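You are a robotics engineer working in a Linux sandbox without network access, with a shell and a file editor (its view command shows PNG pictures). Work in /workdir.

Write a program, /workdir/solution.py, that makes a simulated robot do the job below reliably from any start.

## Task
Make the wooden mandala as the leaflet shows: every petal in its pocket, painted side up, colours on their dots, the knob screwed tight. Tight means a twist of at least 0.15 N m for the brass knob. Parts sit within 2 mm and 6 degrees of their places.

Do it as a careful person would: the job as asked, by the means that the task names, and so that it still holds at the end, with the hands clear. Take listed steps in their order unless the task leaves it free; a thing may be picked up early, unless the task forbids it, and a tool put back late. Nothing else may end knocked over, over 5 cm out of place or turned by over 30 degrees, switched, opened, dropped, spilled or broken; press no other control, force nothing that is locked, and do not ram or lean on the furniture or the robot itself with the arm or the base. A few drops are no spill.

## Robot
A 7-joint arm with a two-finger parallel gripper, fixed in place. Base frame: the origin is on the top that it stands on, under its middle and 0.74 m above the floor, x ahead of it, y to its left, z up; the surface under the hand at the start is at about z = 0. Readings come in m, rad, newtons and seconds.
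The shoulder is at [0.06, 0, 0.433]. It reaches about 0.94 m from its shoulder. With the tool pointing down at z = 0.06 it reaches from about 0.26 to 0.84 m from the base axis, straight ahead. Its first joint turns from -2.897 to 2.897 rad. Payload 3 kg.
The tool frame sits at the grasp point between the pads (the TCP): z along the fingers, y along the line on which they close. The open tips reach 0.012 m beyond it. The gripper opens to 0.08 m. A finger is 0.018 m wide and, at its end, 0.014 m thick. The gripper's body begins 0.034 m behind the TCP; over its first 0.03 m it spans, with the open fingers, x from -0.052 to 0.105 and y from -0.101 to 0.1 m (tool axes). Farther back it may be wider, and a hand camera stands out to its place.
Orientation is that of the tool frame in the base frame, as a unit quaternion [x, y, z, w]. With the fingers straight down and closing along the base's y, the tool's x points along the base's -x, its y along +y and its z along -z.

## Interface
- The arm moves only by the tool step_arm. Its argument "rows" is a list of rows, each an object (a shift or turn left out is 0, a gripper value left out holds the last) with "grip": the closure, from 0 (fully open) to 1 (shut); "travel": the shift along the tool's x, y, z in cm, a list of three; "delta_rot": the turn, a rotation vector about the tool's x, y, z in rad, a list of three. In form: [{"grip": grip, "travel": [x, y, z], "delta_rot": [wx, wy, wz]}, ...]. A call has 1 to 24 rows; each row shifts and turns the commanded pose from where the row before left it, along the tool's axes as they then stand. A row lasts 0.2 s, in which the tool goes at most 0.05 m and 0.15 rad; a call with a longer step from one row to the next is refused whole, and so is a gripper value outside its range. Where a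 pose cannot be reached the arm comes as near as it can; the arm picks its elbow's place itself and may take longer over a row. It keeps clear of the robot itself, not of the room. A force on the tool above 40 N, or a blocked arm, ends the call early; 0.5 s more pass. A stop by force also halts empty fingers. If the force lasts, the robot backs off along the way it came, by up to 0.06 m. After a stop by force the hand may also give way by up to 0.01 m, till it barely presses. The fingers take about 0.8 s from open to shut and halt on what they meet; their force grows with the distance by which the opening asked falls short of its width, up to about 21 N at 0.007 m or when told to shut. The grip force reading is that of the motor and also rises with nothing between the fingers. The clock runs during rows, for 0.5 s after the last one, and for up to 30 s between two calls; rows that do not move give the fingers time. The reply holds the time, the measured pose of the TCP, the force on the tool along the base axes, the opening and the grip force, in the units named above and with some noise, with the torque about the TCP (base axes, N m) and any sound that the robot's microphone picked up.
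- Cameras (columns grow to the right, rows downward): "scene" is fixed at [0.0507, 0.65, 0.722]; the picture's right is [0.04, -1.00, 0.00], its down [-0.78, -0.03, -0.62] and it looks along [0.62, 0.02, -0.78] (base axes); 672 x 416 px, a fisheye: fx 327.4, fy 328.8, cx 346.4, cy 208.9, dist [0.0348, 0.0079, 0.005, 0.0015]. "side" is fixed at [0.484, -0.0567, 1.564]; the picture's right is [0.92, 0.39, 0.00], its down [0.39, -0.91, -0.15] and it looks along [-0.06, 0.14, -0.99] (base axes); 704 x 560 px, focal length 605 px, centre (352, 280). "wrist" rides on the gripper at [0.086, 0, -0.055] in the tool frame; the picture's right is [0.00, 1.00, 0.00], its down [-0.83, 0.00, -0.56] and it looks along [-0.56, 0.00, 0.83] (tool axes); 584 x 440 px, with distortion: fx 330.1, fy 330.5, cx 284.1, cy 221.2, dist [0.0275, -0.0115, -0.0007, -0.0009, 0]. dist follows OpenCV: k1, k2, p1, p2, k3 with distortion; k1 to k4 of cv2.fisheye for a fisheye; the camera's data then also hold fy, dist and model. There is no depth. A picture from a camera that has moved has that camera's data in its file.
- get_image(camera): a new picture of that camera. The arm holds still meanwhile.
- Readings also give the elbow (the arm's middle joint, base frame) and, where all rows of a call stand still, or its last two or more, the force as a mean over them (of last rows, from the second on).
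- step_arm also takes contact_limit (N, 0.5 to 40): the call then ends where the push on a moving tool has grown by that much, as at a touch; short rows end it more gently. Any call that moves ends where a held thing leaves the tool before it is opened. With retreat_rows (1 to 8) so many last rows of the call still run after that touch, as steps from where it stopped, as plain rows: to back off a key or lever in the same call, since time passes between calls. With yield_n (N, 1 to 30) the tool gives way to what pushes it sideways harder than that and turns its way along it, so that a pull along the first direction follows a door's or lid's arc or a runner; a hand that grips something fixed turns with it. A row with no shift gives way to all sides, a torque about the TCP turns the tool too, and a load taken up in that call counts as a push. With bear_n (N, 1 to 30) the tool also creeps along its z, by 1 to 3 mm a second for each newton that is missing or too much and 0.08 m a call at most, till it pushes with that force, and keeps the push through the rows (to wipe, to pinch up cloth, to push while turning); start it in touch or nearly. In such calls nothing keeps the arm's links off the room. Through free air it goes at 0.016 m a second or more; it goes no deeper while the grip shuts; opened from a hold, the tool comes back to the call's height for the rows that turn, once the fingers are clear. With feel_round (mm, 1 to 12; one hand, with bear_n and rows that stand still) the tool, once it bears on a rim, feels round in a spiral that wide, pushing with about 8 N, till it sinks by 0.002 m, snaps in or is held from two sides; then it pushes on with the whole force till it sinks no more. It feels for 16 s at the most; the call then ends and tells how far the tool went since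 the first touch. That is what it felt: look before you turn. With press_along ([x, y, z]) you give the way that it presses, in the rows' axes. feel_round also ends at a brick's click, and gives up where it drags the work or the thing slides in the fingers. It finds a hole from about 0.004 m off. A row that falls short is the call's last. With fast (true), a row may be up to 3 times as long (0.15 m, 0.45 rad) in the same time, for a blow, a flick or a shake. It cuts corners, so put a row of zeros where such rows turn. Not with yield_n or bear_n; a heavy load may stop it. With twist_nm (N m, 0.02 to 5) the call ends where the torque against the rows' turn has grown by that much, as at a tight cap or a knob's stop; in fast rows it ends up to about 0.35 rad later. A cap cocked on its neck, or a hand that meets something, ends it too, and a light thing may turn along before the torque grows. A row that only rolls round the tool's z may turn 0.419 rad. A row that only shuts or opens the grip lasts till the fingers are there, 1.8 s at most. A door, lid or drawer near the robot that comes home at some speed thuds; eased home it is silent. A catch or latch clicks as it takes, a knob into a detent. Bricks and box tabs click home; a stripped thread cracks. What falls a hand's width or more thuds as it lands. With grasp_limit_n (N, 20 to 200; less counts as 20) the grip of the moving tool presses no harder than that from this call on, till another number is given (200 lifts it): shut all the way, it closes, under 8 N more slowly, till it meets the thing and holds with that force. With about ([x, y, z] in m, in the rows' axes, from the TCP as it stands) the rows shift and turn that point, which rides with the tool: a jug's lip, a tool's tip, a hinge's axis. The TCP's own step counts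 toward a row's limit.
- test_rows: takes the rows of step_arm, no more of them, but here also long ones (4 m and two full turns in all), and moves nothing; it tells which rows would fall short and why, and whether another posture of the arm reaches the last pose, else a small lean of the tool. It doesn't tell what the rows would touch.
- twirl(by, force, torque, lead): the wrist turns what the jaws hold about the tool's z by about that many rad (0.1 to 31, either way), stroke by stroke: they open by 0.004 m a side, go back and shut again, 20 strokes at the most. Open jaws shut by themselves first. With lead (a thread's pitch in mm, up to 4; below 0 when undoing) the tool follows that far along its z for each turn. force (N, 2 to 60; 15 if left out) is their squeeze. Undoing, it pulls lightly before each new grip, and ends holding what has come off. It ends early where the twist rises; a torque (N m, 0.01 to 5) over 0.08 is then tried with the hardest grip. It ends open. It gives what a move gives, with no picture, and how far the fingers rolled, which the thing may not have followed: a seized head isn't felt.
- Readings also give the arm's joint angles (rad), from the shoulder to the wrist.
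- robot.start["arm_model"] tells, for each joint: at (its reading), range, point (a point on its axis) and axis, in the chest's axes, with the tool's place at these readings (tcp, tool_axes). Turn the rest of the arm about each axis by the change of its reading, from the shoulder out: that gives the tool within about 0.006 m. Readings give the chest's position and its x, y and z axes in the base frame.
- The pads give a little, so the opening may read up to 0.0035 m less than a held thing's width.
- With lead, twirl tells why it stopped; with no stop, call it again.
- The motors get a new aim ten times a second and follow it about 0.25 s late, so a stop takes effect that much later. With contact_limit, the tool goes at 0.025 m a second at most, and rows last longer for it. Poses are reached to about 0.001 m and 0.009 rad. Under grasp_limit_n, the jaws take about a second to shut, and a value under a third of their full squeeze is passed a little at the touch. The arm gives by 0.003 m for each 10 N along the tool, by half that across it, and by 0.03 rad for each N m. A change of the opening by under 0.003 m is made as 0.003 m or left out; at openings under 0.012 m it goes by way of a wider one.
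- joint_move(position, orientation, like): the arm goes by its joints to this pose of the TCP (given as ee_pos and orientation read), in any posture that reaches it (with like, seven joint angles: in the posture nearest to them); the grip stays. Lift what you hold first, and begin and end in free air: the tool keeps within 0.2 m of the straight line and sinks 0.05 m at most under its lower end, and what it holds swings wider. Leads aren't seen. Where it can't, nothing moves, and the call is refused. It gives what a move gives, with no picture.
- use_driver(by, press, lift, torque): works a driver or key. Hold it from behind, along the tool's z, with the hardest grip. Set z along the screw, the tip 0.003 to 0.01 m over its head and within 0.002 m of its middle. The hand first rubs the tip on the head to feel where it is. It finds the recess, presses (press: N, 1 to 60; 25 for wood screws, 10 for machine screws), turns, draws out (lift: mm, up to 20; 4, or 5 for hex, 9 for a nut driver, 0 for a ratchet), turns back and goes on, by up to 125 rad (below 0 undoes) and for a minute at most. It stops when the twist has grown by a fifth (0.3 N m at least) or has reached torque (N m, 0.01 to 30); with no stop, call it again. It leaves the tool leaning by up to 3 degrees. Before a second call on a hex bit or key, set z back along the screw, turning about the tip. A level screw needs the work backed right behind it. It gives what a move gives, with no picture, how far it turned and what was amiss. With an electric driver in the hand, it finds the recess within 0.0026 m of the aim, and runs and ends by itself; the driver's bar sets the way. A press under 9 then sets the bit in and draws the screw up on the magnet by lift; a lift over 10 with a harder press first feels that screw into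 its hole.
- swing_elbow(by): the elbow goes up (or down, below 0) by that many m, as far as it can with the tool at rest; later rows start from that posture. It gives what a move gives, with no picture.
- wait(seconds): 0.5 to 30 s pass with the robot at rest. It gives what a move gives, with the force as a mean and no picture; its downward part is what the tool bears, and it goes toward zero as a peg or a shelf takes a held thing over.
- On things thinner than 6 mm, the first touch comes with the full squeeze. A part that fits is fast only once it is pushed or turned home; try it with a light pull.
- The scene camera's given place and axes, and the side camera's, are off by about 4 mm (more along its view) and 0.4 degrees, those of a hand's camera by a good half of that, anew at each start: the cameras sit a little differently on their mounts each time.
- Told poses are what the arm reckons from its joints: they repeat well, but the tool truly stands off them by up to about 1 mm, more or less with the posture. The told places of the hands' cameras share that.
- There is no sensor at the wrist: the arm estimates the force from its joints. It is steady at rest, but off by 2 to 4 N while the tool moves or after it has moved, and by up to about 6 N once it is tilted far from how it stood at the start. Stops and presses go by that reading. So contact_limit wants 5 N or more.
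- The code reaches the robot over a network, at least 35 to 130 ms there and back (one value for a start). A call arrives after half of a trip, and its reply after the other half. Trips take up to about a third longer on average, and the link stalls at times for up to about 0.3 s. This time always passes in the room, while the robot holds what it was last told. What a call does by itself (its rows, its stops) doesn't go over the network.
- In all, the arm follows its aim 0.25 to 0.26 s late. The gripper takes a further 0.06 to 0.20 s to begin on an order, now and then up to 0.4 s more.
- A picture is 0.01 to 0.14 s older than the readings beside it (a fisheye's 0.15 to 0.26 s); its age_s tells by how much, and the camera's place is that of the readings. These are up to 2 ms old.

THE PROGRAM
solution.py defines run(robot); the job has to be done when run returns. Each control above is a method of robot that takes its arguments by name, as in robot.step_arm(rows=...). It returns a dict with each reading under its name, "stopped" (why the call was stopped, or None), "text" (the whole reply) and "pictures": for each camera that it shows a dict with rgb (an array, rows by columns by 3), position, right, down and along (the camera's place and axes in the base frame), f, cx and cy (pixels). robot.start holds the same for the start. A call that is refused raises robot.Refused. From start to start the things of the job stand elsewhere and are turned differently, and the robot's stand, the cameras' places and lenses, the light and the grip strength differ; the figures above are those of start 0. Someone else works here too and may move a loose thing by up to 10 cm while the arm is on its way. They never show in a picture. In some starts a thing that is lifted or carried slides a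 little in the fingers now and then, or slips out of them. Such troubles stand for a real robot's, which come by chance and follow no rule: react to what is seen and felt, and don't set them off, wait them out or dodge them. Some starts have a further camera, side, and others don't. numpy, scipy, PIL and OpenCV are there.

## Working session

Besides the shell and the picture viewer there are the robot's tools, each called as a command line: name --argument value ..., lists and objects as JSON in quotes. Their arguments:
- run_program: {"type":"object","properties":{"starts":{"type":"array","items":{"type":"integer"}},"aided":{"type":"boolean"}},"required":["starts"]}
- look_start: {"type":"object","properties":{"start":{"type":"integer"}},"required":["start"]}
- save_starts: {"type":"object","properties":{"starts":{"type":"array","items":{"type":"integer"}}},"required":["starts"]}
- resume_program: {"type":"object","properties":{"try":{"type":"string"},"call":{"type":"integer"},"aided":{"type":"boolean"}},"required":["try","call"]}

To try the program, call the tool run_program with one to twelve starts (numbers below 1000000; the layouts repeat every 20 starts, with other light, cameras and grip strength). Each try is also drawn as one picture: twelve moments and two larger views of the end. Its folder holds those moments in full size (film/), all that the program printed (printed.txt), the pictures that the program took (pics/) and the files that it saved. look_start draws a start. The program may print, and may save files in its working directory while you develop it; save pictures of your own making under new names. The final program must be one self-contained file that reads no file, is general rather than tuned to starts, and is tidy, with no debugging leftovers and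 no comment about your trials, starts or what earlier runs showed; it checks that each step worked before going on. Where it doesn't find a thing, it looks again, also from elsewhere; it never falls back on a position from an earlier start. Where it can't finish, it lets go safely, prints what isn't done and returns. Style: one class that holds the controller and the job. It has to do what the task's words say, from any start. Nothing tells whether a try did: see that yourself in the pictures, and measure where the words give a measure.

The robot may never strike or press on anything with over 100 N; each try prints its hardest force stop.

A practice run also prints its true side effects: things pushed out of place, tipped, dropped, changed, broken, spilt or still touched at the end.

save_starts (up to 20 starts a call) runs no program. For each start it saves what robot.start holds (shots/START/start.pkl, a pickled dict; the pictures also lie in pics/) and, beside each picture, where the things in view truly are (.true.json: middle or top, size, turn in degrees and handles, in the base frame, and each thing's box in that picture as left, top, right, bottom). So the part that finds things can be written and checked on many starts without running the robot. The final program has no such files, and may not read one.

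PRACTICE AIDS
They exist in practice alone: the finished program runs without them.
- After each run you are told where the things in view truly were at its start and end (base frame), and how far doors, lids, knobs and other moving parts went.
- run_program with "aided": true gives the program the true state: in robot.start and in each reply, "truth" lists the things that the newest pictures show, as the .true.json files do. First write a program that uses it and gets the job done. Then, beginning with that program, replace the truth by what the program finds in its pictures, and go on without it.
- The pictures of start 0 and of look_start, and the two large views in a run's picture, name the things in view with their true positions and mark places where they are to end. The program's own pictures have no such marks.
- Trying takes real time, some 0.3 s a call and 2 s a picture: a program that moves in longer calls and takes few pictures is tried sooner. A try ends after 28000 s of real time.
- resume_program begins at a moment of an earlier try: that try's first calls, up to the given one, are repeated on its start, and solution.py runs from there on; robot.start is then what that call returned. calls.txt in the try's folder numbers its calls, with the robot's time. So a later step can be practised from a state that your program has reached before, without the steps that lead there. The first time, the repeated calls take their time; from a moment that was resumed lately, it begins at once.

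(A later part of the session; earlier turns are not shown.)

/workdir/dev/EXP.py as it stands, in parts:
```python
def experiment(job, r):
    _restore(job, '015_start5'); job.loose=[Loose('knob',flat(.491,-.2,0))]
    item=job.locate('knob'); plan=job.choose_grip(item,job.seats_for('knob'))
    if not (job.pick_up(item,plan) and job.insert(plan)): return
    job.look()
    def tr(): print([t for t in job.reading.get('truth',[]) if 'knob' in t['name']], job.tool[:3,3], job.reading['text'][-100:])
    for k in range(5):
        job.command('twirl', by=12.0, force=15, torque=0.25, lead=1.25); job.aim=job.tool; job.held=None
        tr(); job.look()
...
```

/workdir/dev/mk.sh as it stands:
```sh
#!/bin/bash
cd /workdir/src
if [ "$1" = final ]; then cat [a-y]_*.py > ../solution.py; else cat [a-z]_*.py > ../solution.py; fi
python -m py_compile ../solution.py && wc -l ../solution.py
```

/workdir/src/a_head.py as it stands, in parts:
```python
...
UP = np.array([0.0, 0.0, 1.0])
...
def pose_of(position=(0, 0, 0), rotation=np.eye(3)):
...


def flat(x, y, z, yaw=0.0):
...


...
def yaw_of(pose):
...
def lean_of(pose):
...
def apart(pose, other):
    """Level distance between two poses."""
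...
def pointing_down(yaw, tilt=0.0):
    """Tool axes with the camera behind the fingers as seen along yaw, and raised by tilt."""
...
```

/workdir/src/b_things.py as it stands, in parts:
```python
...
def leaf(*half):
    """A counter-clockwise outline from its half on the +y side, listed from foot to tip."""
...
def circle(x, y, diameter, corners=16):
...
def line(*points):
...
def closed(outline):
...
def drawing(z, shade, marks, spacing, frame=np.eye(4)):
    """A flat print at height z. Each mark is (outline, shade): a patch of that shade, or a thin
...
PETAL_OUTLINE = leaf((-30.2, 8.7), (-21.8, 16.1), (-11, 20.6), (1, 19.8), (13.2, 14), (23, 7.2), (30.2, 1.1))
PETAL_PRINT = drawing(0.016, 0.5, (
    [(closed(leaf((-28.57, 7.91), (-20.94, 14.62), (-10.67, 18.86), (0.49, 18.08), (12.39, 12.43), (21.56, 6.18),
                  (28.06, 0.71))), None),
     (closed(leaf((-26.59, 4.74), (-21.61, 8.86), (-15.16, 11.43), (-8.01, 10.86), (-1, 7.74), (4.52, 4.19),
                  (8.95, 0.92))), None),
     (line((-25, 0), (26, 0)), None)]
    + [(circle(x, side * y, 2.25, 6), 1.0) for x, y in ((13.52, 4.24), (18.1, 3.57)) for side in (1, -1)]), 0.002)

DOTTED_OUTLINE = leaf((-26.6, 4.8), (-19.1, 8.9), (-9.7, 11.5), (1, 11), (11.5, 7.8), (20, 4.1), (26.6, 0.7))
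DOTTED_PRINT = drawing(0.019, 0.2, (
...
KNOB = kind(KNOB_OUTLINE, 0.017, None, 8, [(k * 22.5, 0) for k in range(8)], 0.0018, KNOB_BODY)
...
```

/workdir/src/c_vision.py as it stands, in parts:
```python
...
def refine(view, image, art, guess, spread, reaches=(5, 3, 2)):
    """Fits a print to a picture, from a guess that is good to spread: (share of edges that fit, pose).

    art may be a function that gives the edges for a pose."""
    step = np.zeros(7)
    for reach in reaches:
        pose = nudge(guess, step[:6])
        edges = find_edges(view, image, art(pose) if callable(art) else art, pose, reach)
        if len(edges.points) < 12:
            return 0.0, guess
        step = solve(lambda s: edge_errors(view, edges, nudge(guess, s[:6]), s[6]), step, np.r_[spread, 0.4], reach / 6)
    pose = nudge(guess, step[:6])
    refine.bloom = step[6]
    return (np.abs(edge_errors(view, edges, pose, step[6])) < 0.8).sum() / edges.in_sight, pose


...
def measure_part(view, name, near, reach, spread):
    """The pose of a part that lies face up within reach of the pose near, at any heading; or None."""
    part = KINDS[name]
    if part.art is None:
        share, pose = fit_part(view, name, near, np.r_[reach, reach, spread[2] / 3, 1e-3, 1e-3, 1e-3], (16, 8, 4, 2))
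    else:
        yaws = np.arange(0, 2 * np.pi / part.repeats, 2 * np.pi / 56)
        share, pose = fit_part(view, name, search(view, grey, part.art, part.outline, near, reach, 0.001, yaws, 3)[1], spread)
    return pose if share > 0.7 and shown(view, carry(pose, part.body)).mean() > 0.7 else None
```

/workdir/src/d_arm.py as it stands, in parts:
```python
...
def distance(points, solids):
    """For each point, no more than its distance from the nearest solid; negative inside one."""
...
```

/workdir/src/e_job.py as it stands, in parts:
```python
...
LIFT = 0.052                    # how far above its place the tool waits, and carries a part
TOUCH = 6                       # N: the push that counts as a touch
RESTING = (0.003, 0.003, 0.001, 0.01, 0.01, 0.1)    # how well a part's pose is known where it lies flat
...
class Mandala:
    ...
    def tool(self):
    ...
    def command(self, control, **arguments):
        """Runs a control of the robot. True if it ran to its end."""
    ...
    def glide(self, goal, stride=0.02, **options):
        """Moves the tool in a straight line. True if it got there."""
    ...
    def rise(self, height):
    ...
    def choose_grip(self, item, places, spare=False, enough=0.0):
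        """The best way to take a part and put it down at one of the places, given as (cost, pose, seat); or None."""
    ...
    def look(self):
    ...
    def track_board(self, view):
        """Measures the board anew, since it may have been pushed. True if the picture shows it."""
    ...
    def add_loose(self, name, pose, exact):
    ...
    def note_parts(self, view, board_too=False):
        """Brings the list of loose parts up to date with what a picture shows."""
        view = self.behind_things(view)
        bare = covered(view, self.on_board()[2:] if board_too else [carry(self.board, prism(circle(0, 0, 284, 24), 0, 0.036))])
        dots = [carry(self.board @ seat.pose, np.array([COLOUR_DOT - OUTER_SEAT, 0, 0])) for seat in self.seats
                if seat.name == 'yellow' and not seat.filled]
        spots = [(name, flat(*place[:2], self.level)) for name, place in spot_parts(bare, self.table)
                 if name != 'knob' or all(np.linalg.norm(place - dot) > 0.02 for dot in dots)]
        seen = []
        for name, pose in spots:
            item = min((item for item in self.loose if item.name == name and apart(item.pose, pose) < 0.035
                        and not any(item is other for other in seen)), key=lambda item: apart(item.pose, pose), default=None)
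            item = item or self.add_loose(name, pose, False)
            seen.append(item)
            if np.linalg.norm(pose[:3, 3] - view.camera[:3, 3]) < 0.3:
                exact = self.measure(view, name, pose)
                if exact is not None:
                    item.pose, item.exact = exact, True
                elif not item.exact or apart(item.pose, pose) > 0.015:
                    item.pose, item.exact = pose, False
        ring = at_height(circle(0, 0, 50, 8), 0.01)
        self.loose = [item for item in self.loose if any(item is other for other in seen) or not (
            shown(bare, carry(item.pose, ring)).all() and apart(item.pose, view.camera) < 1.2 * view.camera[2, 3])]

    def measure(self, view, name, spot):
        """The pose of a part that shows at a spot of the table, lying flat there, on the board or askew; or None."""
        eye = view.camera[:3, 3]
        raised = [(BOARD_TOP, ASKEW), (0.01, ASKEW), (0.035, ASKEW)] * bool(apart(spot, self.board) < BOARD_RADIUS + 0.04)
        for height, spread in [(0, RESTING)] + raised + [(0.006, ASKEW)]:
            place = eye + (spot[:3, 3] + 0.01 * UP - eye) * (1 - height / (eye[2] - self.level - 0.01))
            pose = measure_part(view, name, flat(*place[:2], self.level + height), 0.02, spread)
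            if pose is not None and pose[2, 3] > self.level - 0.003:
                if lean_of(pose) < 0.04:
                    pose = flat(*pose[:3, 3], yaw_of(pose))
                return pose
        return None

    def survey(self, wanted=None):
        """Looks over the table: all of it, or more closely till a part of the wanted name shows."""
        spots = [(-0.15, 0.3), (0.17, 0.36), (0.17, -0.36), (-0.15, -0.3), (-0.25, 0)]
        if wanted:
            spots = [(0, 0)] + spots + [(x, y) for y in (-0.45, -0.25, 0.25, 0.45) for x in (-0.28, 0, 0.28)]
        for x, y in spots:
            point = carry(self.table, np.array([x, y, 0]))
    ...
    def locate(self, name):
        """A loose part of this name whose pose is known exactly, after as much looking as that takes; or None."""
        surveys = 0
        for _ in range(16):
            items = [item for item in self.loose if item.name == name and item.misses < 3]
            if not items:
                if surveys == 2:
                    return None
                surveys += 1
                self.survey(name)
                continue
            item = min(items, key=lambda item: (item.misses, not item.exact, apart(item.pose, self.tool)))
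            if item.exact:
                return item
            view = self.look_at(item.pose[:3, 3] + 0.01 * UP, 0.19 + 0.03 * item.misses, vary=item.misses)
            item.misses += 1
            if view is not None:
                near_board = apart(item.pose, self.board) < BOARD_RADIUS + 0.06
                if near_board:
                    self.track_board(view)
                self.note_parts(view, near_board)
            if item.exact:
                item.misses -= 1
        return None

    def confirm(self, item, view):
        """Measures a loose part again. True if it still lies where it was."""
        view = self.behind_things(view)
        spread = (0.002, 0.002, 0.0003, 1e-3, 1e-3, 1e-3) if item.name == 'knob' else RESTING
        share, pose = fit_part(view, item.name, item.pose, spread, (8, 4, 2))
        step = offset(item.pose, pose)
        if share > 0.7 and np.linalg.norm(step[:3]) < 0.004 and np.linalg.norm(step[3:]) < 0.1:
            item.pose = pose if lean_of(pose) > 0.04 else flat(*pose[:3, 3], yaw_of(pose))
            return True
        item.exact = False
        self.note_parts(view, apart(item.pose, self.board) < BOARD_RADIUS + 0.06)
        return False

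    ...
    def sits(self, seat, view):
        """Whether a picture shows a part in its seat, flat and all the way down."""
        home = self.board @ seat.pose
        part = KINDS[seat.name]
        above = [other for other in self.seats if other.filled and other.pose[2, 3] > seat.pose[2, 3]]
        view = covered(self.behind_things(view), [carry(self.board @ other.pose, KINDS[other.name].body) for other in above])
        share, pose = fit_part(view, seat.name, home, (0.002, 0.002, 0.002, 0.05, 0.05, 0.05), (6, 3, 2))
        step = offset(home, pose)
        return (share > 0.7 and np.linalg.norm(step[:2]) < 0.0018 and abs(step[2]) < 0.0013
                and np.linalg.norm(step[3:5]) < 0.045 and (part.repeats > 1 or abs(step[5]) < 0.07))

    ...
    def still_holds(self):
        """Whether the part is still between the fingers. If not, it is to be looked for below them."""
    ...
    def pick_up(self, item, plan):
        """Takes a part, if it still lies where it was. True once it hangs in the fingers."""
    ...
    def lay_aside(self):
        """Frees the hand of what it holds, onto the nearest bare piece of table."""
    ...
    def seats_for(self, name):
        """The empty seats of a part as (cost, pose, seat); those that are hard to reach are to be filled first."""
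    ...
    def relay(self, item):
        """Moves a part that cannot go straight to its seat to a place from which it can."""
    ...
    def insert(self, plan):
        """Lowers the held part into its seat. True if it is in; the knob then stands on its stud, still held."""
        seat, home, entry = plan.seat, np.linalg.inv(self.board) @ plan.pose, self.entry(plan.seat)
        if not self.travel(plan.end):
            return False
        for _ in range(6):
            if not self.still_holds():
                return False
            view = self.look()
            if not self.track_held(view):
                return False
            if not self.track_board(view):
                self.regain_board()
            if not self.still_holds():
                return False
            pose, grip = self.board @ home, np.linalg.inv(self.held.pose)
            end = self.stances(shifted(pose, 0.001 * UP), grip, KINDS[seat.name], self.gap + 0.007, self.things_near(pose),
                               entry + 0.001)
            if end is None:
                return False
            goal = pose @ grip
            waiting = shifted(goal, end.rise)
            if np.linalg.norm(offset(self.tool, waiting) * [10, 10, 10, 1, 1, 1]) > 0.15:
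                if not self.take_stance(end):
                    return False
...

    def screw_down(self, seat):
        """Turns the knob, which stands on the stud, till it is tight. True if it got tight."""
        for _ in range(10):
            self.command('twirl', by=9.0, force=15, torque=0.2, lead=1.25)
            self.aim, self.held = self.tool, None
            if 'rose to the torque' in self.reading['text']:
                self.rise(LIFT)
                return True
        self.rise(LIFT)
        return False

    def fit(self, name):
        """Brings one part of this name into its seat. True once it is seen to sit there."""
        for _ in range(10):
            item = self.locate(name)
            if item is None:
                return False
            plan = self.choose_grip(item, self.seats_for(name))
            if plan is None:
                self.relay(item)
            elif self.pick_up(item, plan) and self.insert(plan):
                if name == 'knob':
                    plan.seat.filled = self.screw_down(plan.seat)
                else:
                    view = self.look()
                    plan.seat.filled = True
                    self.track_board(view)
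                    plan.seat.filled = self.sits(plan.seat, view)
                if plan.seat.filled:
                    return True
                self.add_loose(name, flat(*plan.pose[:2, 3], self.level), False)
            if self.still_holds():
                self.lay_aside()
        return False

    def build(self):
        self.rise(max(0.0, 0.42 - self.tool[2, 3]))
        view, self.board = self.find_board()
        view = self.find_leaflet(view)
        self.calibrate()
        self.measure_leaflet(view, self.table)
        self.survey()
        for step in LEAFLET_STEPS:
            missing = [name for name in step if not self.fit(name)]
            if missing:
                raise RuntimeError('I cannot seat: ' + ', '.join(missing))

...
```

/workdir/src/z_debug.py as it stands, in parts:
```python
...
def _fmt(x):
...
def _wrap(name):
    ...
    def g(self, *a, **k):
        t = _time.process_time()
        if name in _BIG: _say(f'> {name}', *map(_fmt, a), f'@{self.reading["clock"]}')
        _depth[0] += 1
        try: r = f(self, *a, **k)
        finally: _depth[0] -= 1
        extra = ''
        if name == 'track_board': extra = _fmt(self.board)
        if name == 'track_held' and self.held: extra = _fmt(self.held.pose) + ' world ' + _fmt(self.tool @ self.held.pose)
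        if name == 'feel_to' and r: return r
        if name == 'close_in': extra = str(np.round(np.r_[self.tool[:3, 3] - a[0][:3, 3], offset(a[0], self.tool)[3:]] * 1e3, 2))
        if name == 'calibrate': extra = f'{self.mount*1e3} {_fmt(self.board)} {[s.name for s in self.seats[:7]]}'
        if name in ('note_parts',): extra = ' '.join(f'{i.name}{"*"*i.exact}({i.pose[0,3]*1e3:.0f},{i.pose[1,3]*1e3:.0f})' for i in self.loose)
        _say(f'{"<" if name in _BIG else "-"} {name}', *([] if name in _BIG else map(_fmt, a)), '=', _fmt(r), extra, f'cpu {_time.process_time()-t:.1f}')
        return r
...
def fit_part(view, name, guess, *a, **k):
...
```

```bash
cd /workdir; rm dev/EXP.py; python - <<'E'
s=open('src/e_job.py').read()
def rep(a,b):
    global s
    assert s.count(a)==1,(s.count(a),a)
    s=s.replace(a,b)
a=s.index("    def screw_down(self"); b=s.index("    def build(self")
s=s[:a]+'''    def screw_down(self, seat):
        """Turns the knob, which stands on the stud, till it is tight, and leaves it. True if it got tight."""
        home = self.board[:3, 3] + (seat.pose[2, 3] + self.held.pose[2, 3]) * UP
        self.held, tight = None, False
        for _ in range(16):
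            self.command('twirl', by=6.0, force=15, torque=KNOB_TORQUE, lead=KNOB_PITCH)
            self.aim = self.tool
            if 'rose to the torque' in self.reading['text']:
                tight = self.tool[2, 3] < home[2] + 0.003
                if tight:
                    break
                self.command('twirl', by=-3.0, force=15, lead=-KNOB_PITCH)
                self.aim = self.tool
            elif self.gap < 0.01:
                break
            self.glide(pose_of(np.r_[home[:2], max(self.tool[2, 3], home[2] + 0.001)], pointing_down(yaw_of(self.tool) + np.pi)))
        self.rise(LIFT)
        return tight

    def fit(self, name):
        """Brings one part of this name into its seat. True once it is seen to sit there."""
        for _ in range(8):
            item = self.locate(name)
            if item is None:
                return False
            plan = self.choose_grip(item, self.seats_for(name))
            if plan is None:
                self.relay(item)
            elif self.pick_up(item, plan) and self.insert(plan):
                plan.seat.filled = name != 'knob' or self.screw_down(plan.seat)
                view = self.look()
                self.track_board(view)
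                plan.seat.filled = plan.seat.filled and self.sits(plan.seat, view)
                if plan.seat.filled:
                    return True
                self.add_loose(name, flat(*plan.pose[:2, 3], self.level), False)
            if self.still_holds():
                self.lay_aside()
        return False

'''+s[b:]
rep("""TOUCH = 6  ""","""KNOB_PITCH, KNOB_TORQUE = 1.25, 0.25    # mm a turn, and N m
TOUCH = 6  """)
rep("""        share, pose = fit_part(view, seat.name, home, (0.002, 0.002, 0.002, 0.05, 0.05, 0.05), (6, 3, 2))
""","""        spread = (2e-4, 2e-4, 0.003, 1e-3, 1e-3, 1e-3) if part is KNOB else (0.002, 0.002, 0.002, 0.05, 0.05, 0.05)
        share, pose = fit_part(view, seat.name, home, spread, (6, 3, 2))
""")
rep("""        for _ in range(6):
            if not self.still_holds():
                return False
            view = self.look()
""","""        for x, y in ((0, 0), (0, 0), (0.6, 0), (-0.6, 0), (0, 0.6), (0, -0.6), (1.1, 0), (-1.1, 0)):
            if not self.still_holds():
                return False
            view = self.look()
""")
rep("""            pose, grip = self.board @ home, np.linalg.inv(self.held.pose)
""","""            pose, grip = self.board @ home @ flat(x / 1000, y / 1000, 0), np.linalg.inv(self.held.pose)
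""")
rep("""                 if name != 'knob' or all(np.linalg.norm(place - dot) > 0.02 for dot in dots)]
""","""                 if (name != 'knob' or all(np.linalg.norm(place - dot) > 0.02 for dot in dots))
                 and (name != 'dotted' or distance(place + 0.075 * UP, self.stand[:1]) > 0)]
""")
rep("""            if pose is not None and pose[2, 3] > self.level - 0.003:
                if lean_of(pose) < 0.04:
                    pose = flat(*pose[:3, 3], yaw_of(pose))
                return pose
        return None
""","""            if pose is not None and pose[2, 3] > self.level - 0.003:
                return self.settled(view, name, pose)
        return None

    def settled(self, view, name, pose):
        \"\"\"A measured pose, made more exact by knowing that the part lies flat, if it seems to.\"\"\"
        if lean_of(pose) > 0.04:
            return pose
        if abs(pose[2, 3] - self.level) > 0.002:
            return flat(*pose[:3, 3], yaw_of(pose))
        return fit_part(view, name, flat(*pose[:2, 3], self.level, yaw_of(pose)), (0.002, 0.002, 1e-4, 1e-5, 1e-5, 0.03), (3, 2))[1]
""")
rep("""            item.pose = pose if lean_of(pose) > 0.04 else flat(*pose[:3, 3], yaw_of(pose))
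""","""            item.pose = self.settled(view, item.name, pose)
""")
rep("""        if share > 0.7 and np.linalg.norm(step[:3]) < 0.004""","""        if share > 0.6 and np.linalg.norm(step[:3]) < 0.004""")
rep("""        item.misses += 1
        item.exact = False

    def insert""","""        item.misses += 1
        item.exact = False
        self.loose = [other for other in self.loose if other.exact or other is item or apart(other.pose, item.pose) > 0.08]

    def insert""")
open('src/e_job.py','w').write(s)
s=open('src/b_things.py').read()
rep("""for side in (1, -1)]), 0.002)
""","""for side in (1, -1)]), 0.002)
""")
import re,numpy as np
a=s.index("PETAL_PRINT = "); b=s.index("DOTTED_OUTLINE")
s=s[:a]+'''PETAL_PRINT = drawing(0.016, 0.5, (
    [(closed(leaf((-28.46, 7.88), (-20.86, 14.56), (-10.63, 18.78), (0.49, 18.01), (12.34, 12.38), (21.47, 6.16),
                  (27.95, 0.71))), None),
     (closed(leaf((-26.48, 4.72), (-21.52, 8.82), (-15.1, 11.38), (-7.98, 10.82), (-1, 7.71), (4.5, 4.17),
                  (8.91, 0.92))), None),
     (line((-25, 0), (26, 0)), None)]
    + [(circle(x, side * y, 2.25, 6), 1.0) for x, y in ((13.47, 4.22), (18.03, 3.56)) for side in (1, -1)]), 0.002)

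'''+s[b:]
open('src/b_things.py','w').write(s)
s=open('src/c_vision.py').read()
rep("    refine.bloom = step[6]\n","")
rep("return pose if share > 0.7 and shown","return pose if share > (0.6 if part is KNOB else 0.7) and shown")
open('src/c_vision.py','w').write(s)
s=open('src/z_debug.py').read()
rep("""        if name == 'feel_to' and r: return r
""","""        if name == 'feel_to' and r: return r
        if name == 'choose_grip' and k.get('enough'): return r
        if name == 'pick_up' and self.held: extra = _fmt(self.held.pose)
""")
open('src/z_debug.py','w').write(s)
E
dev/mk.sh
```

```text
1469 ../solution.py
```

run_program --starts '[40,41,42,43,44,46,47,48,49,50,52,53]' --aided true

```text
start 40: the program ran to its end; ended at 805 s after 447 calls; force stops 0; side effects: none; picture: runs/018_start40/film.png
truly, at the start (base frame, m): red petal middle [0.562, 0.503, 0.008], turned -129.0 degrees; orange petal middle [0.289, -0.258, 0.008], turned -91.0 degrees; yellow petal middle [0.732, 0.198, 0.008], turned -78.0 degrees; green petal middle [0.372, -0.176, 0.008], turned -99.0 degrees; blue petal middle [0.797, 0.306, 0.008], turned 10.0 degrees; purple petal middle [0.24, -0.04, 0.008], turned -29.0 degrees; pink petal middle [0.511, 0.371, 0.008], turned 155.0 degrees; dotted petal middle [0.434, 0.303, 0.01], turned 17.0 degrees; dotted petal middle [0.338, -0.095, 0.01], turned -91.0 degrees; dotted petal middle [0.647, 0.15, 0.01], turned 53.0 degrees; dotted petal middle [0.227, -0.184, 0.01], turned -15.0 degrees; dotted petal middle [0.621, 0.401, 0.01], turned -19.0 degrees; dotted petal middle [0.492, -0.335, 0.01], turned 22.0 degrees; dotted petal middle [0.829, 0.122, 0.01], turned -34.0 degrees; scalloped disc middle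 [0.177, -0.344, 0.006], turned -151.0 degrees; brass knob middle [0.391, -0.379, 0.009], turned -41.0 degrees
truly, at the end (base frame, m): red petal middle [0.546, -0.023, 0.025], turned -45.0 degrees; orange petal middle [0.464, -0.051, 0.025], turned -96.0 degrees; yellow petal middle [0.39, -0.005, 0.025], turned -148.0 degrees; green petal middle [0.381, 0.081, 0.025], turned 161.0 degrees; blue petal middle [0.443, 0.142, 0.025], turned 109.0 degrees; purple petal middle [0.529, 0.132, 0.025], turned 58.0 degrees; pink petal middle [0.575, 0.059, 0.025], turned 6.0 degrees; dotted petal middle [0.491, 0.002, 0.027], turned -71.0 degrees; dotted petal middle [0.426, 0.043, 0.027], turned -174.0 degrees; dotted petal middle [0.441, 0.082, 0.027], turned 134.0 degrees; dotted petal middle [0.449, 0.007, 0.027], turned -123.0 degrees; dotted petal middle [0.522, 0.031, 0.027], turned -20.0 degrees; dotted petal middle [0.481, 0.097, 0.027], turned 83.0 degrees; dotted petal middle [0.517, 0.074, 0.027], turned 32.0 degrees; scalloped disc middle [0.475, 0.048, 0.042], turned -7.0 degrees; brass knob middle [0.475, 0.048, 0.057], turned 18.0 degrees
The mandala is done.

start 41: the program ran to its end; ended at 717 s after 393 calls; force stops 0; side effects: none; picture: runs/018_start41/film.png
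truly, at the start (base frame, m): red petal middle [0.356, 0.252, 0.008], turned -171.0 degrees; orange petal middle [0.271, -0.237, 0.008], turned -178.0 degrees; yellow petal middle [0.269, 0.302, 0.008], turned 108.0 degrees; green petal middle [0.371, -0.223, 0.008], turned 21.0 degrees; blue petal middle [0.473, 0.279, 0.008], turned -172.0 degrees; purple petal middle [0.275, -0.316, 0.008], turned -31.0 degrees; pink petal middle [0.383, 0.159, 0.008], turned -158.0 degrees; dotted petal middle [0.213, 0.194, 0.01], turned 80.0 degrees; dotted petal middle [0.408, -0.44, 0.01], turned 167.0 degrees; dotted petal middle [0.118, 0.34, 0.01], turned 128.0 degrees; dotted petal middle [0.125, -0.283, 0.01], turned -6.0 degrees; dotted petal middle [0.431, 0.352, 0.01], turned 141.0 degrees; dotted petal middle [0.44, -0.362, 0.01], turned -98.0 degrees; dotted petal middle [0.274, 0.196, 0.01], turned -169.0 degrees; scalloped disc middle [0.531, -0.364, 0.006], turned 60.0 degrees; brass knob middle [0.179, -0.226, 0.009], turned 123.0 degrees
truly, at the end (base frame, m): red petal middle [0.402, -0.031, 0.025], turned 0.0 degrees; orange petal middle [0.364, -0.109, 0.025], turned -51.0 degrees; yellow petal middle [0.28, -0.128, 0.025], turned -103.0 degrees; green petal middle [0.211, -0.075, 0.025], turned -154.0 degrees; blue petal middle [0.211, 0.013, 0.025], turned 155.0 degrees; purple petal middle [0.279, 0.067, 0.025], turned 103.0 degrees; pink petal middle [0.364, 0.047, 0.025], turned 52.0 degrees; dotted petal middle [0.313, 0.016, 0.027], turned 77.0 degrees; dotted petal middle [0.312, -0.079, 0.027], turned -77.0 degrees; dotted petal middle [0.345, -0.052, 0.027], turned -26.0 degrees; dotted petal middle [0.271, -0.069, 0.027], turned -129.0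 degrees; dotted petal middle [0.254, -0.031, 0.027], turned -180.0 degrees; dotted petal middle [0.345, -0.009, 0.027], turned 26.0 degrees; dotted petal middle [0.272, 0.007, 0.027], turned 128.0 degrees; scalloped disc middle [0.302, -0.03, 0.042], turned -167.0 degrees; brass knob middle [0.302, -0.031, 0.057], turned 177.0 degrees
The mandala is done.

start 42: the program ran to its end; ended at 916 s after 518 calls; force stops 0; side effects: none; picture: runs/018_start42/film.png
truly, at the start (base frame, m): red petal middle [0.374, 0.018, 0.008], turned -143.0 degrees; orange petal middle [0.013, -0.203, 0.008], turned -134.0 degrees; yellow petal middle [0.654, -0.11, 0.008], turned -102.0 degrees; green petal middle [0.181, -0.288, 0.008], turned -65.0 degrees; blue petal middle [0.715, -0.45, 0.008], turned -115.0 degrees; purple petal middle [0.185, 0.0, 0.008], turned -108.0 degrees; pink petal middle [0.743, -0.13, 0.008], turned 13.0 degrees; dotted petal middle [0.716, 0.017, 0.01], turned -4.0 degrees; dotted petal middle [0.161, -0.13, 0.01], turned -52.0 degrees; dotted petal middle [0.848, -0.155, 0.01], turned -16.0 degrees; dotted petal middle [0.101, -0.221, 0.01], turned 133.0 degrees; dotted petal middle [0.846, -0.283, 0.01], turned -128.0 degrees; dotted petal middle [0.002, -0.441, 0.01], turned -86.0 degrees; dotted petal middle [0.565, -0.217, 0.01], turned -29.0 degrees; scalloped disc middle [-0.051, -0.308, 0.006], turned -161.0 degrees; brass knob middle [0.091, -0.456, 0.009], turned 141.0 degrees
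truly, at the end (base frame, m): red petal middle [0.37, -0.302, 0.025], turned -90.0 degrees; orange petal middle [0.291, -0.265, 0.025], turned -141.0 degrees; yellow petal middle [0.271, -0.18, 0.025], turned 167.0 degrees; green petal middle [0.325, -0.112, 0.025], turned 116.0 degrees; blue petal middle [0.412, -0.112, 0.025], turned 65.0 degrees; purple petal middle [0.467, -0.179, 0.025], turned 13.0 degrees; pink petal middle [0.448, -0.264, 0.025], turned -38.0 degrees; dotted petal middle [0.349, -0.246, 0.027], turned -115.0 degrees; dotted petal middle [0.391, -0.246, 0.027], turned -64.0 degrees; dotted petal middle [0.321, -0.213, 0.027], turned -167.0 degrees; dotted petal middle [0.33, -0.172, 0.027], turned 142.0 degrees; dotted petal middle [0.369, -0.153, 0.027], turned 91.0 degrees; dotted petal middle [0.417, -0.213, 0.027], turned -13.0 degrees; dotted petal middle [0.407, -0.172, 0.027], turned 39.0 degrees; scalloped disc middle [0.369, -0.201, 0.042], turned -77.0 degrees; brass knob middle [0.37, -0.202, 0.057], turned 118.0 degrees
The mandala is done.

start 43: the program ran to its end; ended at 753 s after 407 calls; force stops 0; side effects: none; picture: runs/018_start43/film.png
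truly, at the start (base frame, m): red petal middle [0.38, 0.312, 0.008], turned -109.0 degrees; orange petal middle [0.147, -0.276, 0.008], turned -42.0 degrees; yellow petal middle [0.629, 0.041, 0.008], turned -113.0 degrees; green petal middle [0.205, -0.441, 0.008], turned -177.0 degrees; blue petal middle [0.647, 0.347, 0.008], turned -121.0 degrees; purple petal middle [0.246, -0.165, 0.008], turned -64.0 degrees; pink petal middle [0.559, 0.133, 0.008], turned 150.0 degrees; dotted petal middle [0.734, 0.043, 0.01], turned 46.0 degrees; dotted petal middle [0.356, -0.428, 0.01], turned -98.0 degrees; dotted petal middle [0.409, 0.408, 0.01], turned 59.0 degrees; dotted petal middle [0.06, -0.211, 0.01], turned -59.0 degrees; dotted petal middle [0.271, 0.223, 0.01], turned 5.0 degrees; dotted petal middle [0.341, -0.225, 0.01], turned 44.0 degrees; dotted petal middle [0.637, 0.189, 0.01], turned -145.0 degrees; scalloped disc middle [0.269, -0.322, 0.006], turned -102.0 degrees; brass knob middle [0.191, -0.213, 0.009], turned -3.0 degrees
truly, at the end (base frame, m): red petal middle [0.474, -0.094, 0.025], turned -45.0 degrees; orange petal middle [0.392, -0.123, 0.025], turned -97.0 degrees; yellow petal middle [0.319, -0.077, 0.025], turned -148.0 degrees; green petal middle [0.309, 0.01, 0.025], turned 161.0 degrees; blue petal middle [0.371, 0.071, 0.025], turned 109.0 degrees; purple petal middle [0.457, 0.062, 0.025], turned 58.0 degrees; pink petal middle [0.503, -0.012, 0.025], turned 7.0 degrees; dotted petal middle [0.369, 0.011, 0.027], turned 135.0 degrees; dotted petal middle [0.445, 0.003, 0.027], turned 32.0 degrees; dotted petal middle [0.377, -0.064, 0.027], turned -122.0 degrees; dotted petal middle [0.45, -0.039, 0.027], turned -20.0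 degrees; dotted petal middle [0.419, -0.07, 0.027], turned -70.0 degrees; dotted petal middle [0.354, -0.029, 0.027], turned -174.0 degrees; dotted petal middle [0.409, 0.026, 0.027], turned 84.0 degrees; scalloped disc middle [0.403, -0.024, 0.042], turned -25.0 degrees; brass knob middle [0.403, -0.023, 0.057], turned 142.0 degrees
The mandala is done.

start 44: the program ran to its end; ended at 1173 s after 508 calls; force stops 0; side effects: none; picture: runs/018_start44/film.png
truly, at the start (base frame, m): red petal middle [0.668, -0.303, 0.008], turned 123.0 degrees; orange petal middle [-0.033, -0.312, 0.008], turned -85.0 degrees; yellow petal middle [0.551, -0.242, 0.008], turned -132.0 degrees; green petal middle [0.071, -0.41, 0.008], turned -92.0 degrees; blue petal middle [0.734, -0.435, 0.008], turned -105.0 degrees; purple petal middle [-0.138, -0.368, 0.008], turned -54.0 degrees; pink petal middle [0.603, -0.51, 0.008], turned 96.0 degrees; dotted petal middle [0.636, -0.228, 0.01], turned 162.0 degrees; dotted petal middle [0.123, -0.223, 0.01], turned -91.0 degrees; dotted petal middle [0.787, -0.28, 0.01], turned -122.0 degrees; dotted petal middle [-0.046, -0.228, 0.01], turned -116.0 degrees; dotted petal middle [0.565, -0.425, 0.01], turned -128.0 degrees; dotted petal middle [0.005, -0.452, 0.01], turned -12.0 degrees; dotted petal middle [0.563, -0.137, 0.01], turned 122.0 degrees; scalloped disc middle [-0.041, -0.541, 0.006], turned -167.0 degrees; brass knob middle [0.07, -0.294, 0.009], turned -51.0 degrees
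truly, at the end (base frame, m): red petal middle [0.32, -0.401, 0.025], turned -90.0 degrees; orange petal middle [0.241, -0.363, 0.025], turned -141.0 degrees; yellow petal middle [0.222, -0.278, 0.025], turned 167.0 degrees; green petal middle [0.276, -0.21, 0.025], turned 116.0 degrees; blue petal middle [0.364, -0.21, 0.025], turned 64.0 degrees; purple petal middle [0.418, -0.279, 0.025], turned 13.0 degrees; pink petal middle [0.398, -0.363, 0.025], turned -39.0 degrees; dotted petal middle [0.281, -0.269, 0.027], turned 141.0 degrees; dotted petal middle [0.358, -0.27, 0.027], turned 38.0 degrees; dotted petal middle [0.34, -0.345, 0.027], turned -64.0 degrees; dotted petal middle [0.298, -0.345, 0.027], turned -116.0 degrees; dotted petal middle [0.273, -0.311, 0.027], turned -167.0 degrees; dotted petal middle [0.367, -0.311, 0.027], turned -13.0 degrees; dotted petal middle [0.32, -0.251, 0.027], turned 90.0 degrees; scalloped disc middle [0.32, -0.301, 0.042], turned -103.0 degrees; brass knob middle [0.32, -0.301, 0.057], turned 58.0 degrees
Not done. I cannot seat: knob.

start 46: the program ran to its end; ended at 920 s after 487 calls; force stops 0; side effects: none; picture: runs/018_start46/film.png
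truly, at the start (base frame, m): red petal middle [0.406, 0.04, 0.008], turned -36.0 degrees; orange petal middle [0.214, -0.61, 0.008], turned -11.0 degrees; yellow petal middle [0.399, -0.167, 0.008], turned -8.0 degrees; green petal middle [0.12, -0.435, 0.008], turned -42.0 degrees; blue petal middle [0.578, -0.195, 0.008], turned -83.0 degrees; purple petal middle [-0.018, -0.317, 0.008], turned -67.0 degrees; pink petal middle [0.496, 0.082, 0.008], turned -101.0 degrees; dotted petal middle [0.358, 0.133, 0.01], turned 88.0 degrees; dotted petal middle [0.044, -0.382, 0.01], turned 153.0 degrees; dotted petal middle [0.534, -0.111, 0.01], turned -21.0 degrees; dotted petal middle [-0.117, -0.241, 0.01], turned -32.0 degrees; dotted petal middle [0.214, 0.023, 0.01], turned 14.0 degrees; dotted petal middle [0.029, -0.687, 0.01], turned -113.0 degrees; dotted petal middle [0.377, -0.064, 0.01], turned 73.0 degrees; scalloped disc middle [0.018, -0.584, 0.006], turned 43.0 degrees; brass knob middle [0.041, -0.51, 0.009], turned 117.0 degrees
truly, at the end (base frame, m): red petal middle [0.262, -0.305, 0.025], turned -47.0 degrees; orange petal middle [0.18, -0.331, 0.025], turned -98.0 degrees; yellow petal middle [0.108, -0.283, 0.025], turned -150.0 degrees; green petal middle [0.101, -0.196, 0.025], turned 159.0 degrees; blue petal middle [0.163, -0.137, 0.025], turned 108.0 degrees; purple petal middle [0.249, -0.149, 0.025], turned 56.0 degrees; pink petal middle [0.294, -0.224, 0.025], turned 5.0 degrees; dotted petal middle [0.209, -0.278, 0.027], turned -72.0 degrees; dotted petal middle [0.201, -0.183, 0.027], turned 82.0 degrees; dotted petal middle [0.166, -0.273, 0.027], turned -124.0 degrees; dotted petal middle [0.239, -0.25, 0.027], turned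 -21.0 degrees; dotted petal middle [0.236, -0.208, 0.027], turned 31.0 degrees; dotted petal middle [0.146, -0.236, 0.027], turned -176.0 degrees; dotted petal middle [0.161, -0.197, 0.027], turned 134.0 degrees; scalloped disc middle [0.194, -0.232, 0.042], turned 172.0 degrees; brass knob middle [0.194, -0.232, 0.057], turned 163.0 degrees
The mandala is done.

start 47: the program ran to its end; ended at 1400 s after 589 calls; force stops 0; side effects: none; picture: runs/018_start47/film.png
truly, at the start (base frame, m): red petal middle [0.022, 0.313, 0.008], turned -177.0 degrees; orange petal middle [0.304, -0.367, 0.008], turned -156.0 degrees; yellow petal middle [0.149, 0.37, 0.008], turned -3.0 degrees; green petal middle [0.404, -0.128, 0.008], turned -1.0 degrees; blue petal middle [0.381, 0.259, 0.008], turned -1.0 degrees; purple petal middle [0.114, -0.176, 0.008], turned 15.0 degrees; pink petal middle [0.536, 0.378, 0.008], turned 33.0 degrees; dotted petal middle [0.44, 0.336, 0.01], turned 10.0 degrees; dotted petal middle [0.214, -0.146, 0.01], turned 35.0 degrees; dotted petal middle [0.454, 0.511, 0.01], turned -11.0 degrees; dotted petal middle [0.423, -0.204, 0.01], turned -26.0 degrees; dotted petal middle [0.247, 0.261, 0.01], turned -97.0 degrees; dotted petal middle [0.328, -0.153, 0.01], turned 111.0 degrees; dotted petal middle [0.303, 0.39, 0.01], turned 160.0 degrees; scalloped disc middle [0.581, -0.336, 0.006], turned 105.0 degrees; brass knob middle [0.508, -0.184, 0.009], turned -172.0 degrees
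truly, at the end (base frame, m): red petal middle [0.401, 0.065, 0.025], turned -4.0 degrees; orange petal middle [0.358, -0.011, 0.025], turned -56.0 degrees; yellow petal middle [0.272, -0.024, 0.025], turned -108.0 degrees; green petal middle [0.208, 0.035, 0.025], turned -159.0 degrees; blue petal middle [0.214, 0.122, 0.025], turned 150.0 degrees; purple petal middle [0.286, 0.171, 0.025], turned 99.0 degrees; pink petal middle [0.369, 0.146, 0.025], turned 48.0 degrees; dotted petal middle [0.268, 0.037, 0.027], turned -133.0 degrees; dotted petal middle [0.346, 0.09, 0.027], turned 22.0 degrees; dotted petal middle [0.344, 0.048, 0.027], turned -29.0 degrees; dotted petal middle [0.252, 0.076, 0.027], turned 176.0 degrees; dotted petal middle [0.308, 0.024, 0.027], turned -82.0 degrees; dotted petal middle [0.273, 0.112, 0.027], turned 124.0 degrees; dotted petal middle [0.315, 0.119, 0.027], turned 73.0 degrees; scalloped disc middle [0.301, 0.072, 0.042], turned -94.0 degrees; brass knob middle [0.301, 0.072, 0.057], turned -179.0 degrees
Not done. I cannot seat: knob.

start 48: the program ran to its end; ended at 784 s after 438 calls; force stops 0; side effects: none; picture: runs/018_start48/film.png
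truly, at the start (base frame, m): red petal middle [0.502, 0.436, 0.008], turned -122.0 degrees; orange petal middle [0.231, -0.034, 0.008], turned -172.0 degrees; yellow petal middle [0.397, 0.575, 0.008], turned 169.0 degrees; green petal middle [0.369, -0.16, 0.008], turned -65.0 degrees; blue petal middle [0.269, 0.372, 0.008], turned -111.0 degrees; purple petal middle [0.225, -0.108, 0.008], turned -16.0 degrees; pink petal middle [0.216, 0.635, 0.008], turned 87.0 degrees; dotted petal middle [0.146, 0.396, 0.01], turned 114.0 degrees; dotted petal middle [0.351, -0.058, 0.01], turned 113.0 degrees; dotted petal middle [0.256, 0.522, 0.01], turned -78.0 degrees; dotted petal middle [0.404, 0.366, 0.01], turned 112.0 degrees; dotted petal middle [0.538, -0.109, 0.01], turned -115.0 degrees; dotted petal middle [0.047, 0.502, 0.01], turned -81.0 degrees; scalloped disc middle [0.468, -0.226, 0.006], turned -12.0 degrees; brass knob middle [0.424, -0.079, 0.009], turned -97.0 degrees; leaflet middle [0.571, 0.17, 0.133], turned -90.0 degrees
truly, at the end (base frame, m): red petal middle [0.397, 0.169, 0.025], turned -2.0 degrees; orange petal middle [0.356, 0.092, 0.025], turned -54.0 degrees; yellow petal middle [0.271, 0.076, 0.025], turned -105.0 degrees; green petal middle [0.205, 0.133, 0.025], turned -157.0 degrees; blue petal middle [0.208, 0.22, 0.025], turned 152.0 degrees; purple petal middle [0.278, 0.271, 0.025], turned 101.0 degrees; pink petal middle [0.362, 0.249, 0.025], turned 49.0 degrees; dotted petal middle [0.309, 0.219, 0.027], turned 76.0 degrees; dotted petal middle [0.248, 0.175, 0.027], turned 178.0 degrees; dotted petal middle [0.265, 0.136, 0.027], turned -131.0 degrees; dotted petal middle [0.306, 0.125, 0.027], turned -80.0 degrees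; dotted petal middle [0.341, 0.192, 0.027], turned 23.0 degrees; dotted petal middle [0.34, 0.15, 0.027], turned -28.0 degrees; dotted petal middle [0.268, 0.212, 0.027], turned 127.0 degrees; scalloped disc middle [0.297, 0.173, 0.042], turned 36.0 degrees; brass knob middle [0.297, 0.172, 0.057], turned 171.0 degrees
The mandala is done.

start 49: the program ran to its end; ended at 731 s after 390 calls; force stops 0; side effects: none; picture: runs/018_start49/film.png
truly, at the start (base frame, m): red petal middle [0.294, 0.53, 0.008], turned 99.0 degrees; orange petal middle [0.306, -0.198, 0.008], turned -21.0 degrees; yellow petal middle [0.521, 0.494, 0.008], turned -52.0 degrees; green petal middle [0.425, -0.013, 0.008], turned -4.0 degrees; blue petal middle [0.219, 0.401, 0.008], turned -125.0 degrees; purple petal middle [0.219, -0.091, 0.008], turned -24.0 degrees; pink petal middle [0.09, 0.43, 0.008], turned -75.0 degrees; dotted petal middle [0.351, 0.624, 0.01], turned 149.0 degrees; dotted petal middle [0.442, -0.213, 0.01], turned -61.0 degrees; dotted petal middle [0.42, 0.353, 0.01], turned 158.0 degrees; dotted petal middle [0.345, -0.022, 0.01], turned -75.0 degrees; dotted petal middle [0.112, 0.527, 0.01], turned -41.0 degrees; dotted petal middle [0.26, -0.008, 0.01], turned 7.0 degrees; dotted petal middle [0.393, 0.483, 0.01], turned 76.0 degrees; scalloped disc middle [0.343, -0.285, 0.006], turned -154.0 degrees; brass knob middle [0.539, -0.123, 0.009], turned 107.0 degrees
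truly, at the end (base frame, m): red petal middle [0.4, 0.17, 0.025], turned -2.0 degrees; orange petal middle [0.36, 0.093, 0.025], turned -53.0 degrees; yellow petal middle [0.274, 0.076, 0.025], turned -104.0 degrees; green petal middle [0.208, 0.132, 0.025], turned -156.0 degrees; blue petal middle [0.211, 0.219, 0.025], turned 153.0 degrees; purple petal middle [0.28, 0.272, 0.025], turned 102.0 degrees; pink petal middle [0.364, 0.25, 0.025], turned 50.0 degrees; dotted petal middle [0.251, 0.174, 0.027], turned 179.0 degrees; dotted petal middle [0.311, 0.22, 0.027], turned 76.0 degrees; dotted petal middle [0.27, 0.212, 0.027], turned 127.0 degrees; dotted petal middle [0.268, 0.135, 0.027], turned -130.0 degrees; dotted petal middle [0.343, 0.15, 0.027], turned -27.0 degrees; dotted petal middle [0.309, 0.125, 0.027], turned -78.0 degrees; dotted petal middle [0.344, 0.193, 0.027], turned 24.0 degrees; scalloped disc middle [0.299, 0.173, 0.042], turned -66.0 degrees; brass knob middle [0.299, 0.173, 0.057], turned 21.0 degrees
The mandala is done.

start 50: the program ran to its end; ended at 915 s after 431 calls; force stops 0; side effects: none; picture: runs/018_start50/film.png
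truly, at the start (base frame, m): red petal middle [0.545, -0.162, 0.008], turned 112.0 degrees; orange petal middle [-0.158, -0.432, 0.008], turned -91.0 degrees; yellow petal middle [0.776, -0.343, 0.008], turned 4.0 degrees; green petal middle [0.017, -0.39, 0.008], turned -172.0 degrees; blue petal middle [0.534, -0.404, 0.008], turned -161.0 degrees; purple petal middle [0.09, -0.204, 0.008], turned -93.0 degrees; pink petal middle [0.318, -0.092, 0.008], turned 8.0 degrees; dotted petal middle [0.549, -0.033, 0.01], turned -40.0 degrees; dotted petal middle [0.058, -0.557, 0.01], turned 82.0 degrees; dotted petal middle [0.602, -0.266, 0.01], turned 77.0 degrees; dotted petal middle [0.008, -0.187, 0.01], turned -87.0 degrees; dotted petal middle [0.515, -0.34, 0.01], turned -14.0 degrees; dotted petal middle [0.124, -0.328, 0.01], turned 138.0 degrees; dotted petal middle [0.727, -0.093, 0.01], turned 66.0 degrees; scalloped disc middle [-0.016, -0.484, 0.006], turned 95.0 degrees; brass knob middle [0.084, -0.406, 0.009], turned 12.0 degrees
truly, at the end (base frame, m): red petal middle [0.317, -0.401, 0.025], turned -91.0 degrees; orange petal middle [0.239, -0.361, 0.025], turned -143.0 degrees; yellow petal middle [0.222, -0.276, 0.025], turned 166.0 degrees; green petal middle [0.277, -0.21, 0.025], turned 115.0 degrees; blue petal middle [0.364, -0.212, 0.025], turned 63.0 degrees; purple petal middle [0.417, -0.28, 0.025], turned 11.0 degrees; pink petal middle [0.396, -0.365, 0.025], turned -39.0 degrees; dotted petal middle [0.297, -0.344, 0.027], turned -117.0 degrees; dotted petal middle [0.339, -0.345, 0.027], turned -65.0 degrees; dotted petal middle [0.281, -0.27, 0.027], turned 140.0 degrees; dotted petal middle [0.32, -0.252, 0.027], turned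 89.0 degrees; dotted petal middle [0.357, -0.271, 0.027], turned 38.0 degrees; dotted petal middle [0.271, -0.31, 0.027], turned -168.0 degrees; dotted petal middle [0.366, -0.313, 0.027], turned -15.0 degrees; scalloped disc middle [0.318, -0.3, 0.042], turned 153.0 degrees; brass knob middle [0.319, -0.301, 0.057], turned 27.0 degrees
The mandala is done.

start 52: the program ran to its end; ended at 784 s after 409 calls; force stops 0; side effects: none; picture: runs/018_start52/film.png
truly, at the start (base frame, m): red petal middle [0.36, 0.235, 0.008], turned 134.0 degrees; orange petal middle [0.113, -0.578, 0.008], turned 129.0 degrees; yellow petal middle [0.594, 0.003, 0.008], turned -127.0 degrees; green petal middle [0.136, -0.474, 0.008], turned 20.0 degrees; blue petal middle [0.495, -0.05, 0.008], turned -53.0 degrees; purple petal middle [-0.055, -0.199, 0.008], turned -51.0 degrees; pink petal middle [0.309, 0.104, 0.008], turned 34.0 degrees; dotted petal middle [0.444, -0.076, 0.01], turned -41.0 degrees; dotted petal middle [0.111, -0.28, 0.01], turned -171.0 degrees; dotted petal middle [0.453, 0.072, 0.01], turned 125.0 degrees; dotted petal middle [-0.113, -0.319, 0.01], turned -46.0 degrees; dotted petal middle [0.381, 0.059, 0.01], turned 21.0 degrees; dotted petal middle [-0.007, -0.367, 0.01], turned -44.0 degrees; dotted petal middle [0.647, -0.156, 0.01], turned -87.0 degrees; scalloped disc middle [0.195, -0.387, 0.006], turned 45.0 degrees; brass knob middle [-0.003, -0.438, 0.009], turned -163.0 degrees
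truly, at the end (base frame, m): red petal middle [0.335, -0.235, 0.025], turned -47.0 degrees; orange petal middle [0.252, -0.26, 0.025], turned -98.0 degrees; yellow petal middle [0.18, -0.212, 0.025], turned -150.0 degrees; green petal middle [0.174, -0.125, 0.025], turned 159.0 degrees; blue petal middle [0.238, -0.066, 0.025], turned 107.0 degrees; purple petal middle [0.324, -0.079, 0.025], turned 56.0 degrees; pink petal middle [0.367, -0.153, 0.025], turned 4.0 degrees; dotted petal middle [0.218, -0.165, 0.027], turned -176.0 degrees; dotted petal middle [0.239, -0.202, 0.027], turned -124.0 degrees; dotted petal middle [0.31, -0.137, 0.027], turned 30.0 degrees; dotted petal middle [0.281, -0.208, 0.027], turned -73.0 degrees; dotted petal middle [0.312, -0.179, 0.027], turned -21.0 degrees; dotted petal middle [0.275, -0.113, 0.027], turned 81.0 degrees; dotted petal middle [0.234, -0.126, 0.027], turned 133.0 degrees; scalloped disc middle [0.267, -0.161, 0.042], turned 146.0 degrees; brass knob middle [0.267, -0.161, 0.057], turned 122.0 degrees
The mandala is done.

start 53: the program ran to its end; ended at 400 s after 242 calls; force stops 0; side effects: none; picture: runs/018_start53/film.png
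truly, at the start (base frame, m): red petal middle [0.103, 0.274, 0.008], turned 149.0 degrees; orange petal middle [0.497, -0.248, 0.008], turned 63.0 degrees; yellow petal middle [0.416, 0.579, 0.008], turned -128.0 degrees; green petal middle [0.509, -0.097, 0.008], turned 121.0 degrees; blue petal middle [0.47, 0.477, 0.008], turned 51.0 degrees; purple petal middle [0.396, -0.247, 0.008], turned -130.0 degrees; pink petal middle [0.324, 0.38, 0.008], turned 35.0 degrees; dotted petal middle [0.124, 0.63, 0.01], turned -155.0 degrees; dotted petal middle [0.215, -0.029, 0.01], turned -17.0 degrees; dotted petal middle [0.234, 0.432, 0.01], turned -27.0 degrees; dotted petal middle [0.283, -0.195, 0.01], turned -36.0 degrees; dotted petal middle [0.282, 0.506, 0.01], turned -85.0 degrees; dotted petal middle [0.397, -0.007, 0.01], turned 10.0 degrees; dotted petal middle [0.371, 0.472, 0.01], turned 142.0 degrees; scalloped disc middle [0.331, -0.094, 0.006], turned -2.0 degrees; brass knob middle [0.222, -0.116, 0.009], turned 96.0 degrees
truly, at the end (base frame, m): red petal middle [0.403, 0.171, 0.025], turned 0.0 degrees; orange petal middle [0.365, 0.092, 0.025], turned -52.0 degrees; yellow petal middle [0.279, 0.073, 0.025], turned -103.0 degrees; green petal middle [0.473, -0.088, 0.008], turned -172.0 degrees; blue petal middle [0.47, 0.477, 0.008], turned 51.0 degrees; purple petal middle [0.396, -0.247, 0.008], turned -130.0 degrees; pink petal middle [0.324, 0.38, 0.008], turned 35.0 degrees; dotted petal middle [0.124, 0.63, 0.01], turned -155.0 degrees; dotted petal middle [0.215, -0.029, 0.01], turned -17.0 degrees; dotted petal middle [0.234, 0.432, 0.01], turned -27.0 degrees; dotted petal middle [0.283, -0.195, 0.01], turned -36.0 degrees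; dotted petal middle [0.282, 0.506, 0.01], turned -85.0 degrees; dotted petal middle [0.397, -0.007, 0.01], turned 10.0 degrees; dotted petal middle [0.371, 0.472, 0.01], turned 142.0 degrees; scalloped disc middle [0.331, -0.094, 0.006], turned -2.0 degrees; brass knob middle [0.222, -0.116, 0.009], turned 96.0 degrees
Not done. I cannot seat: green.
```

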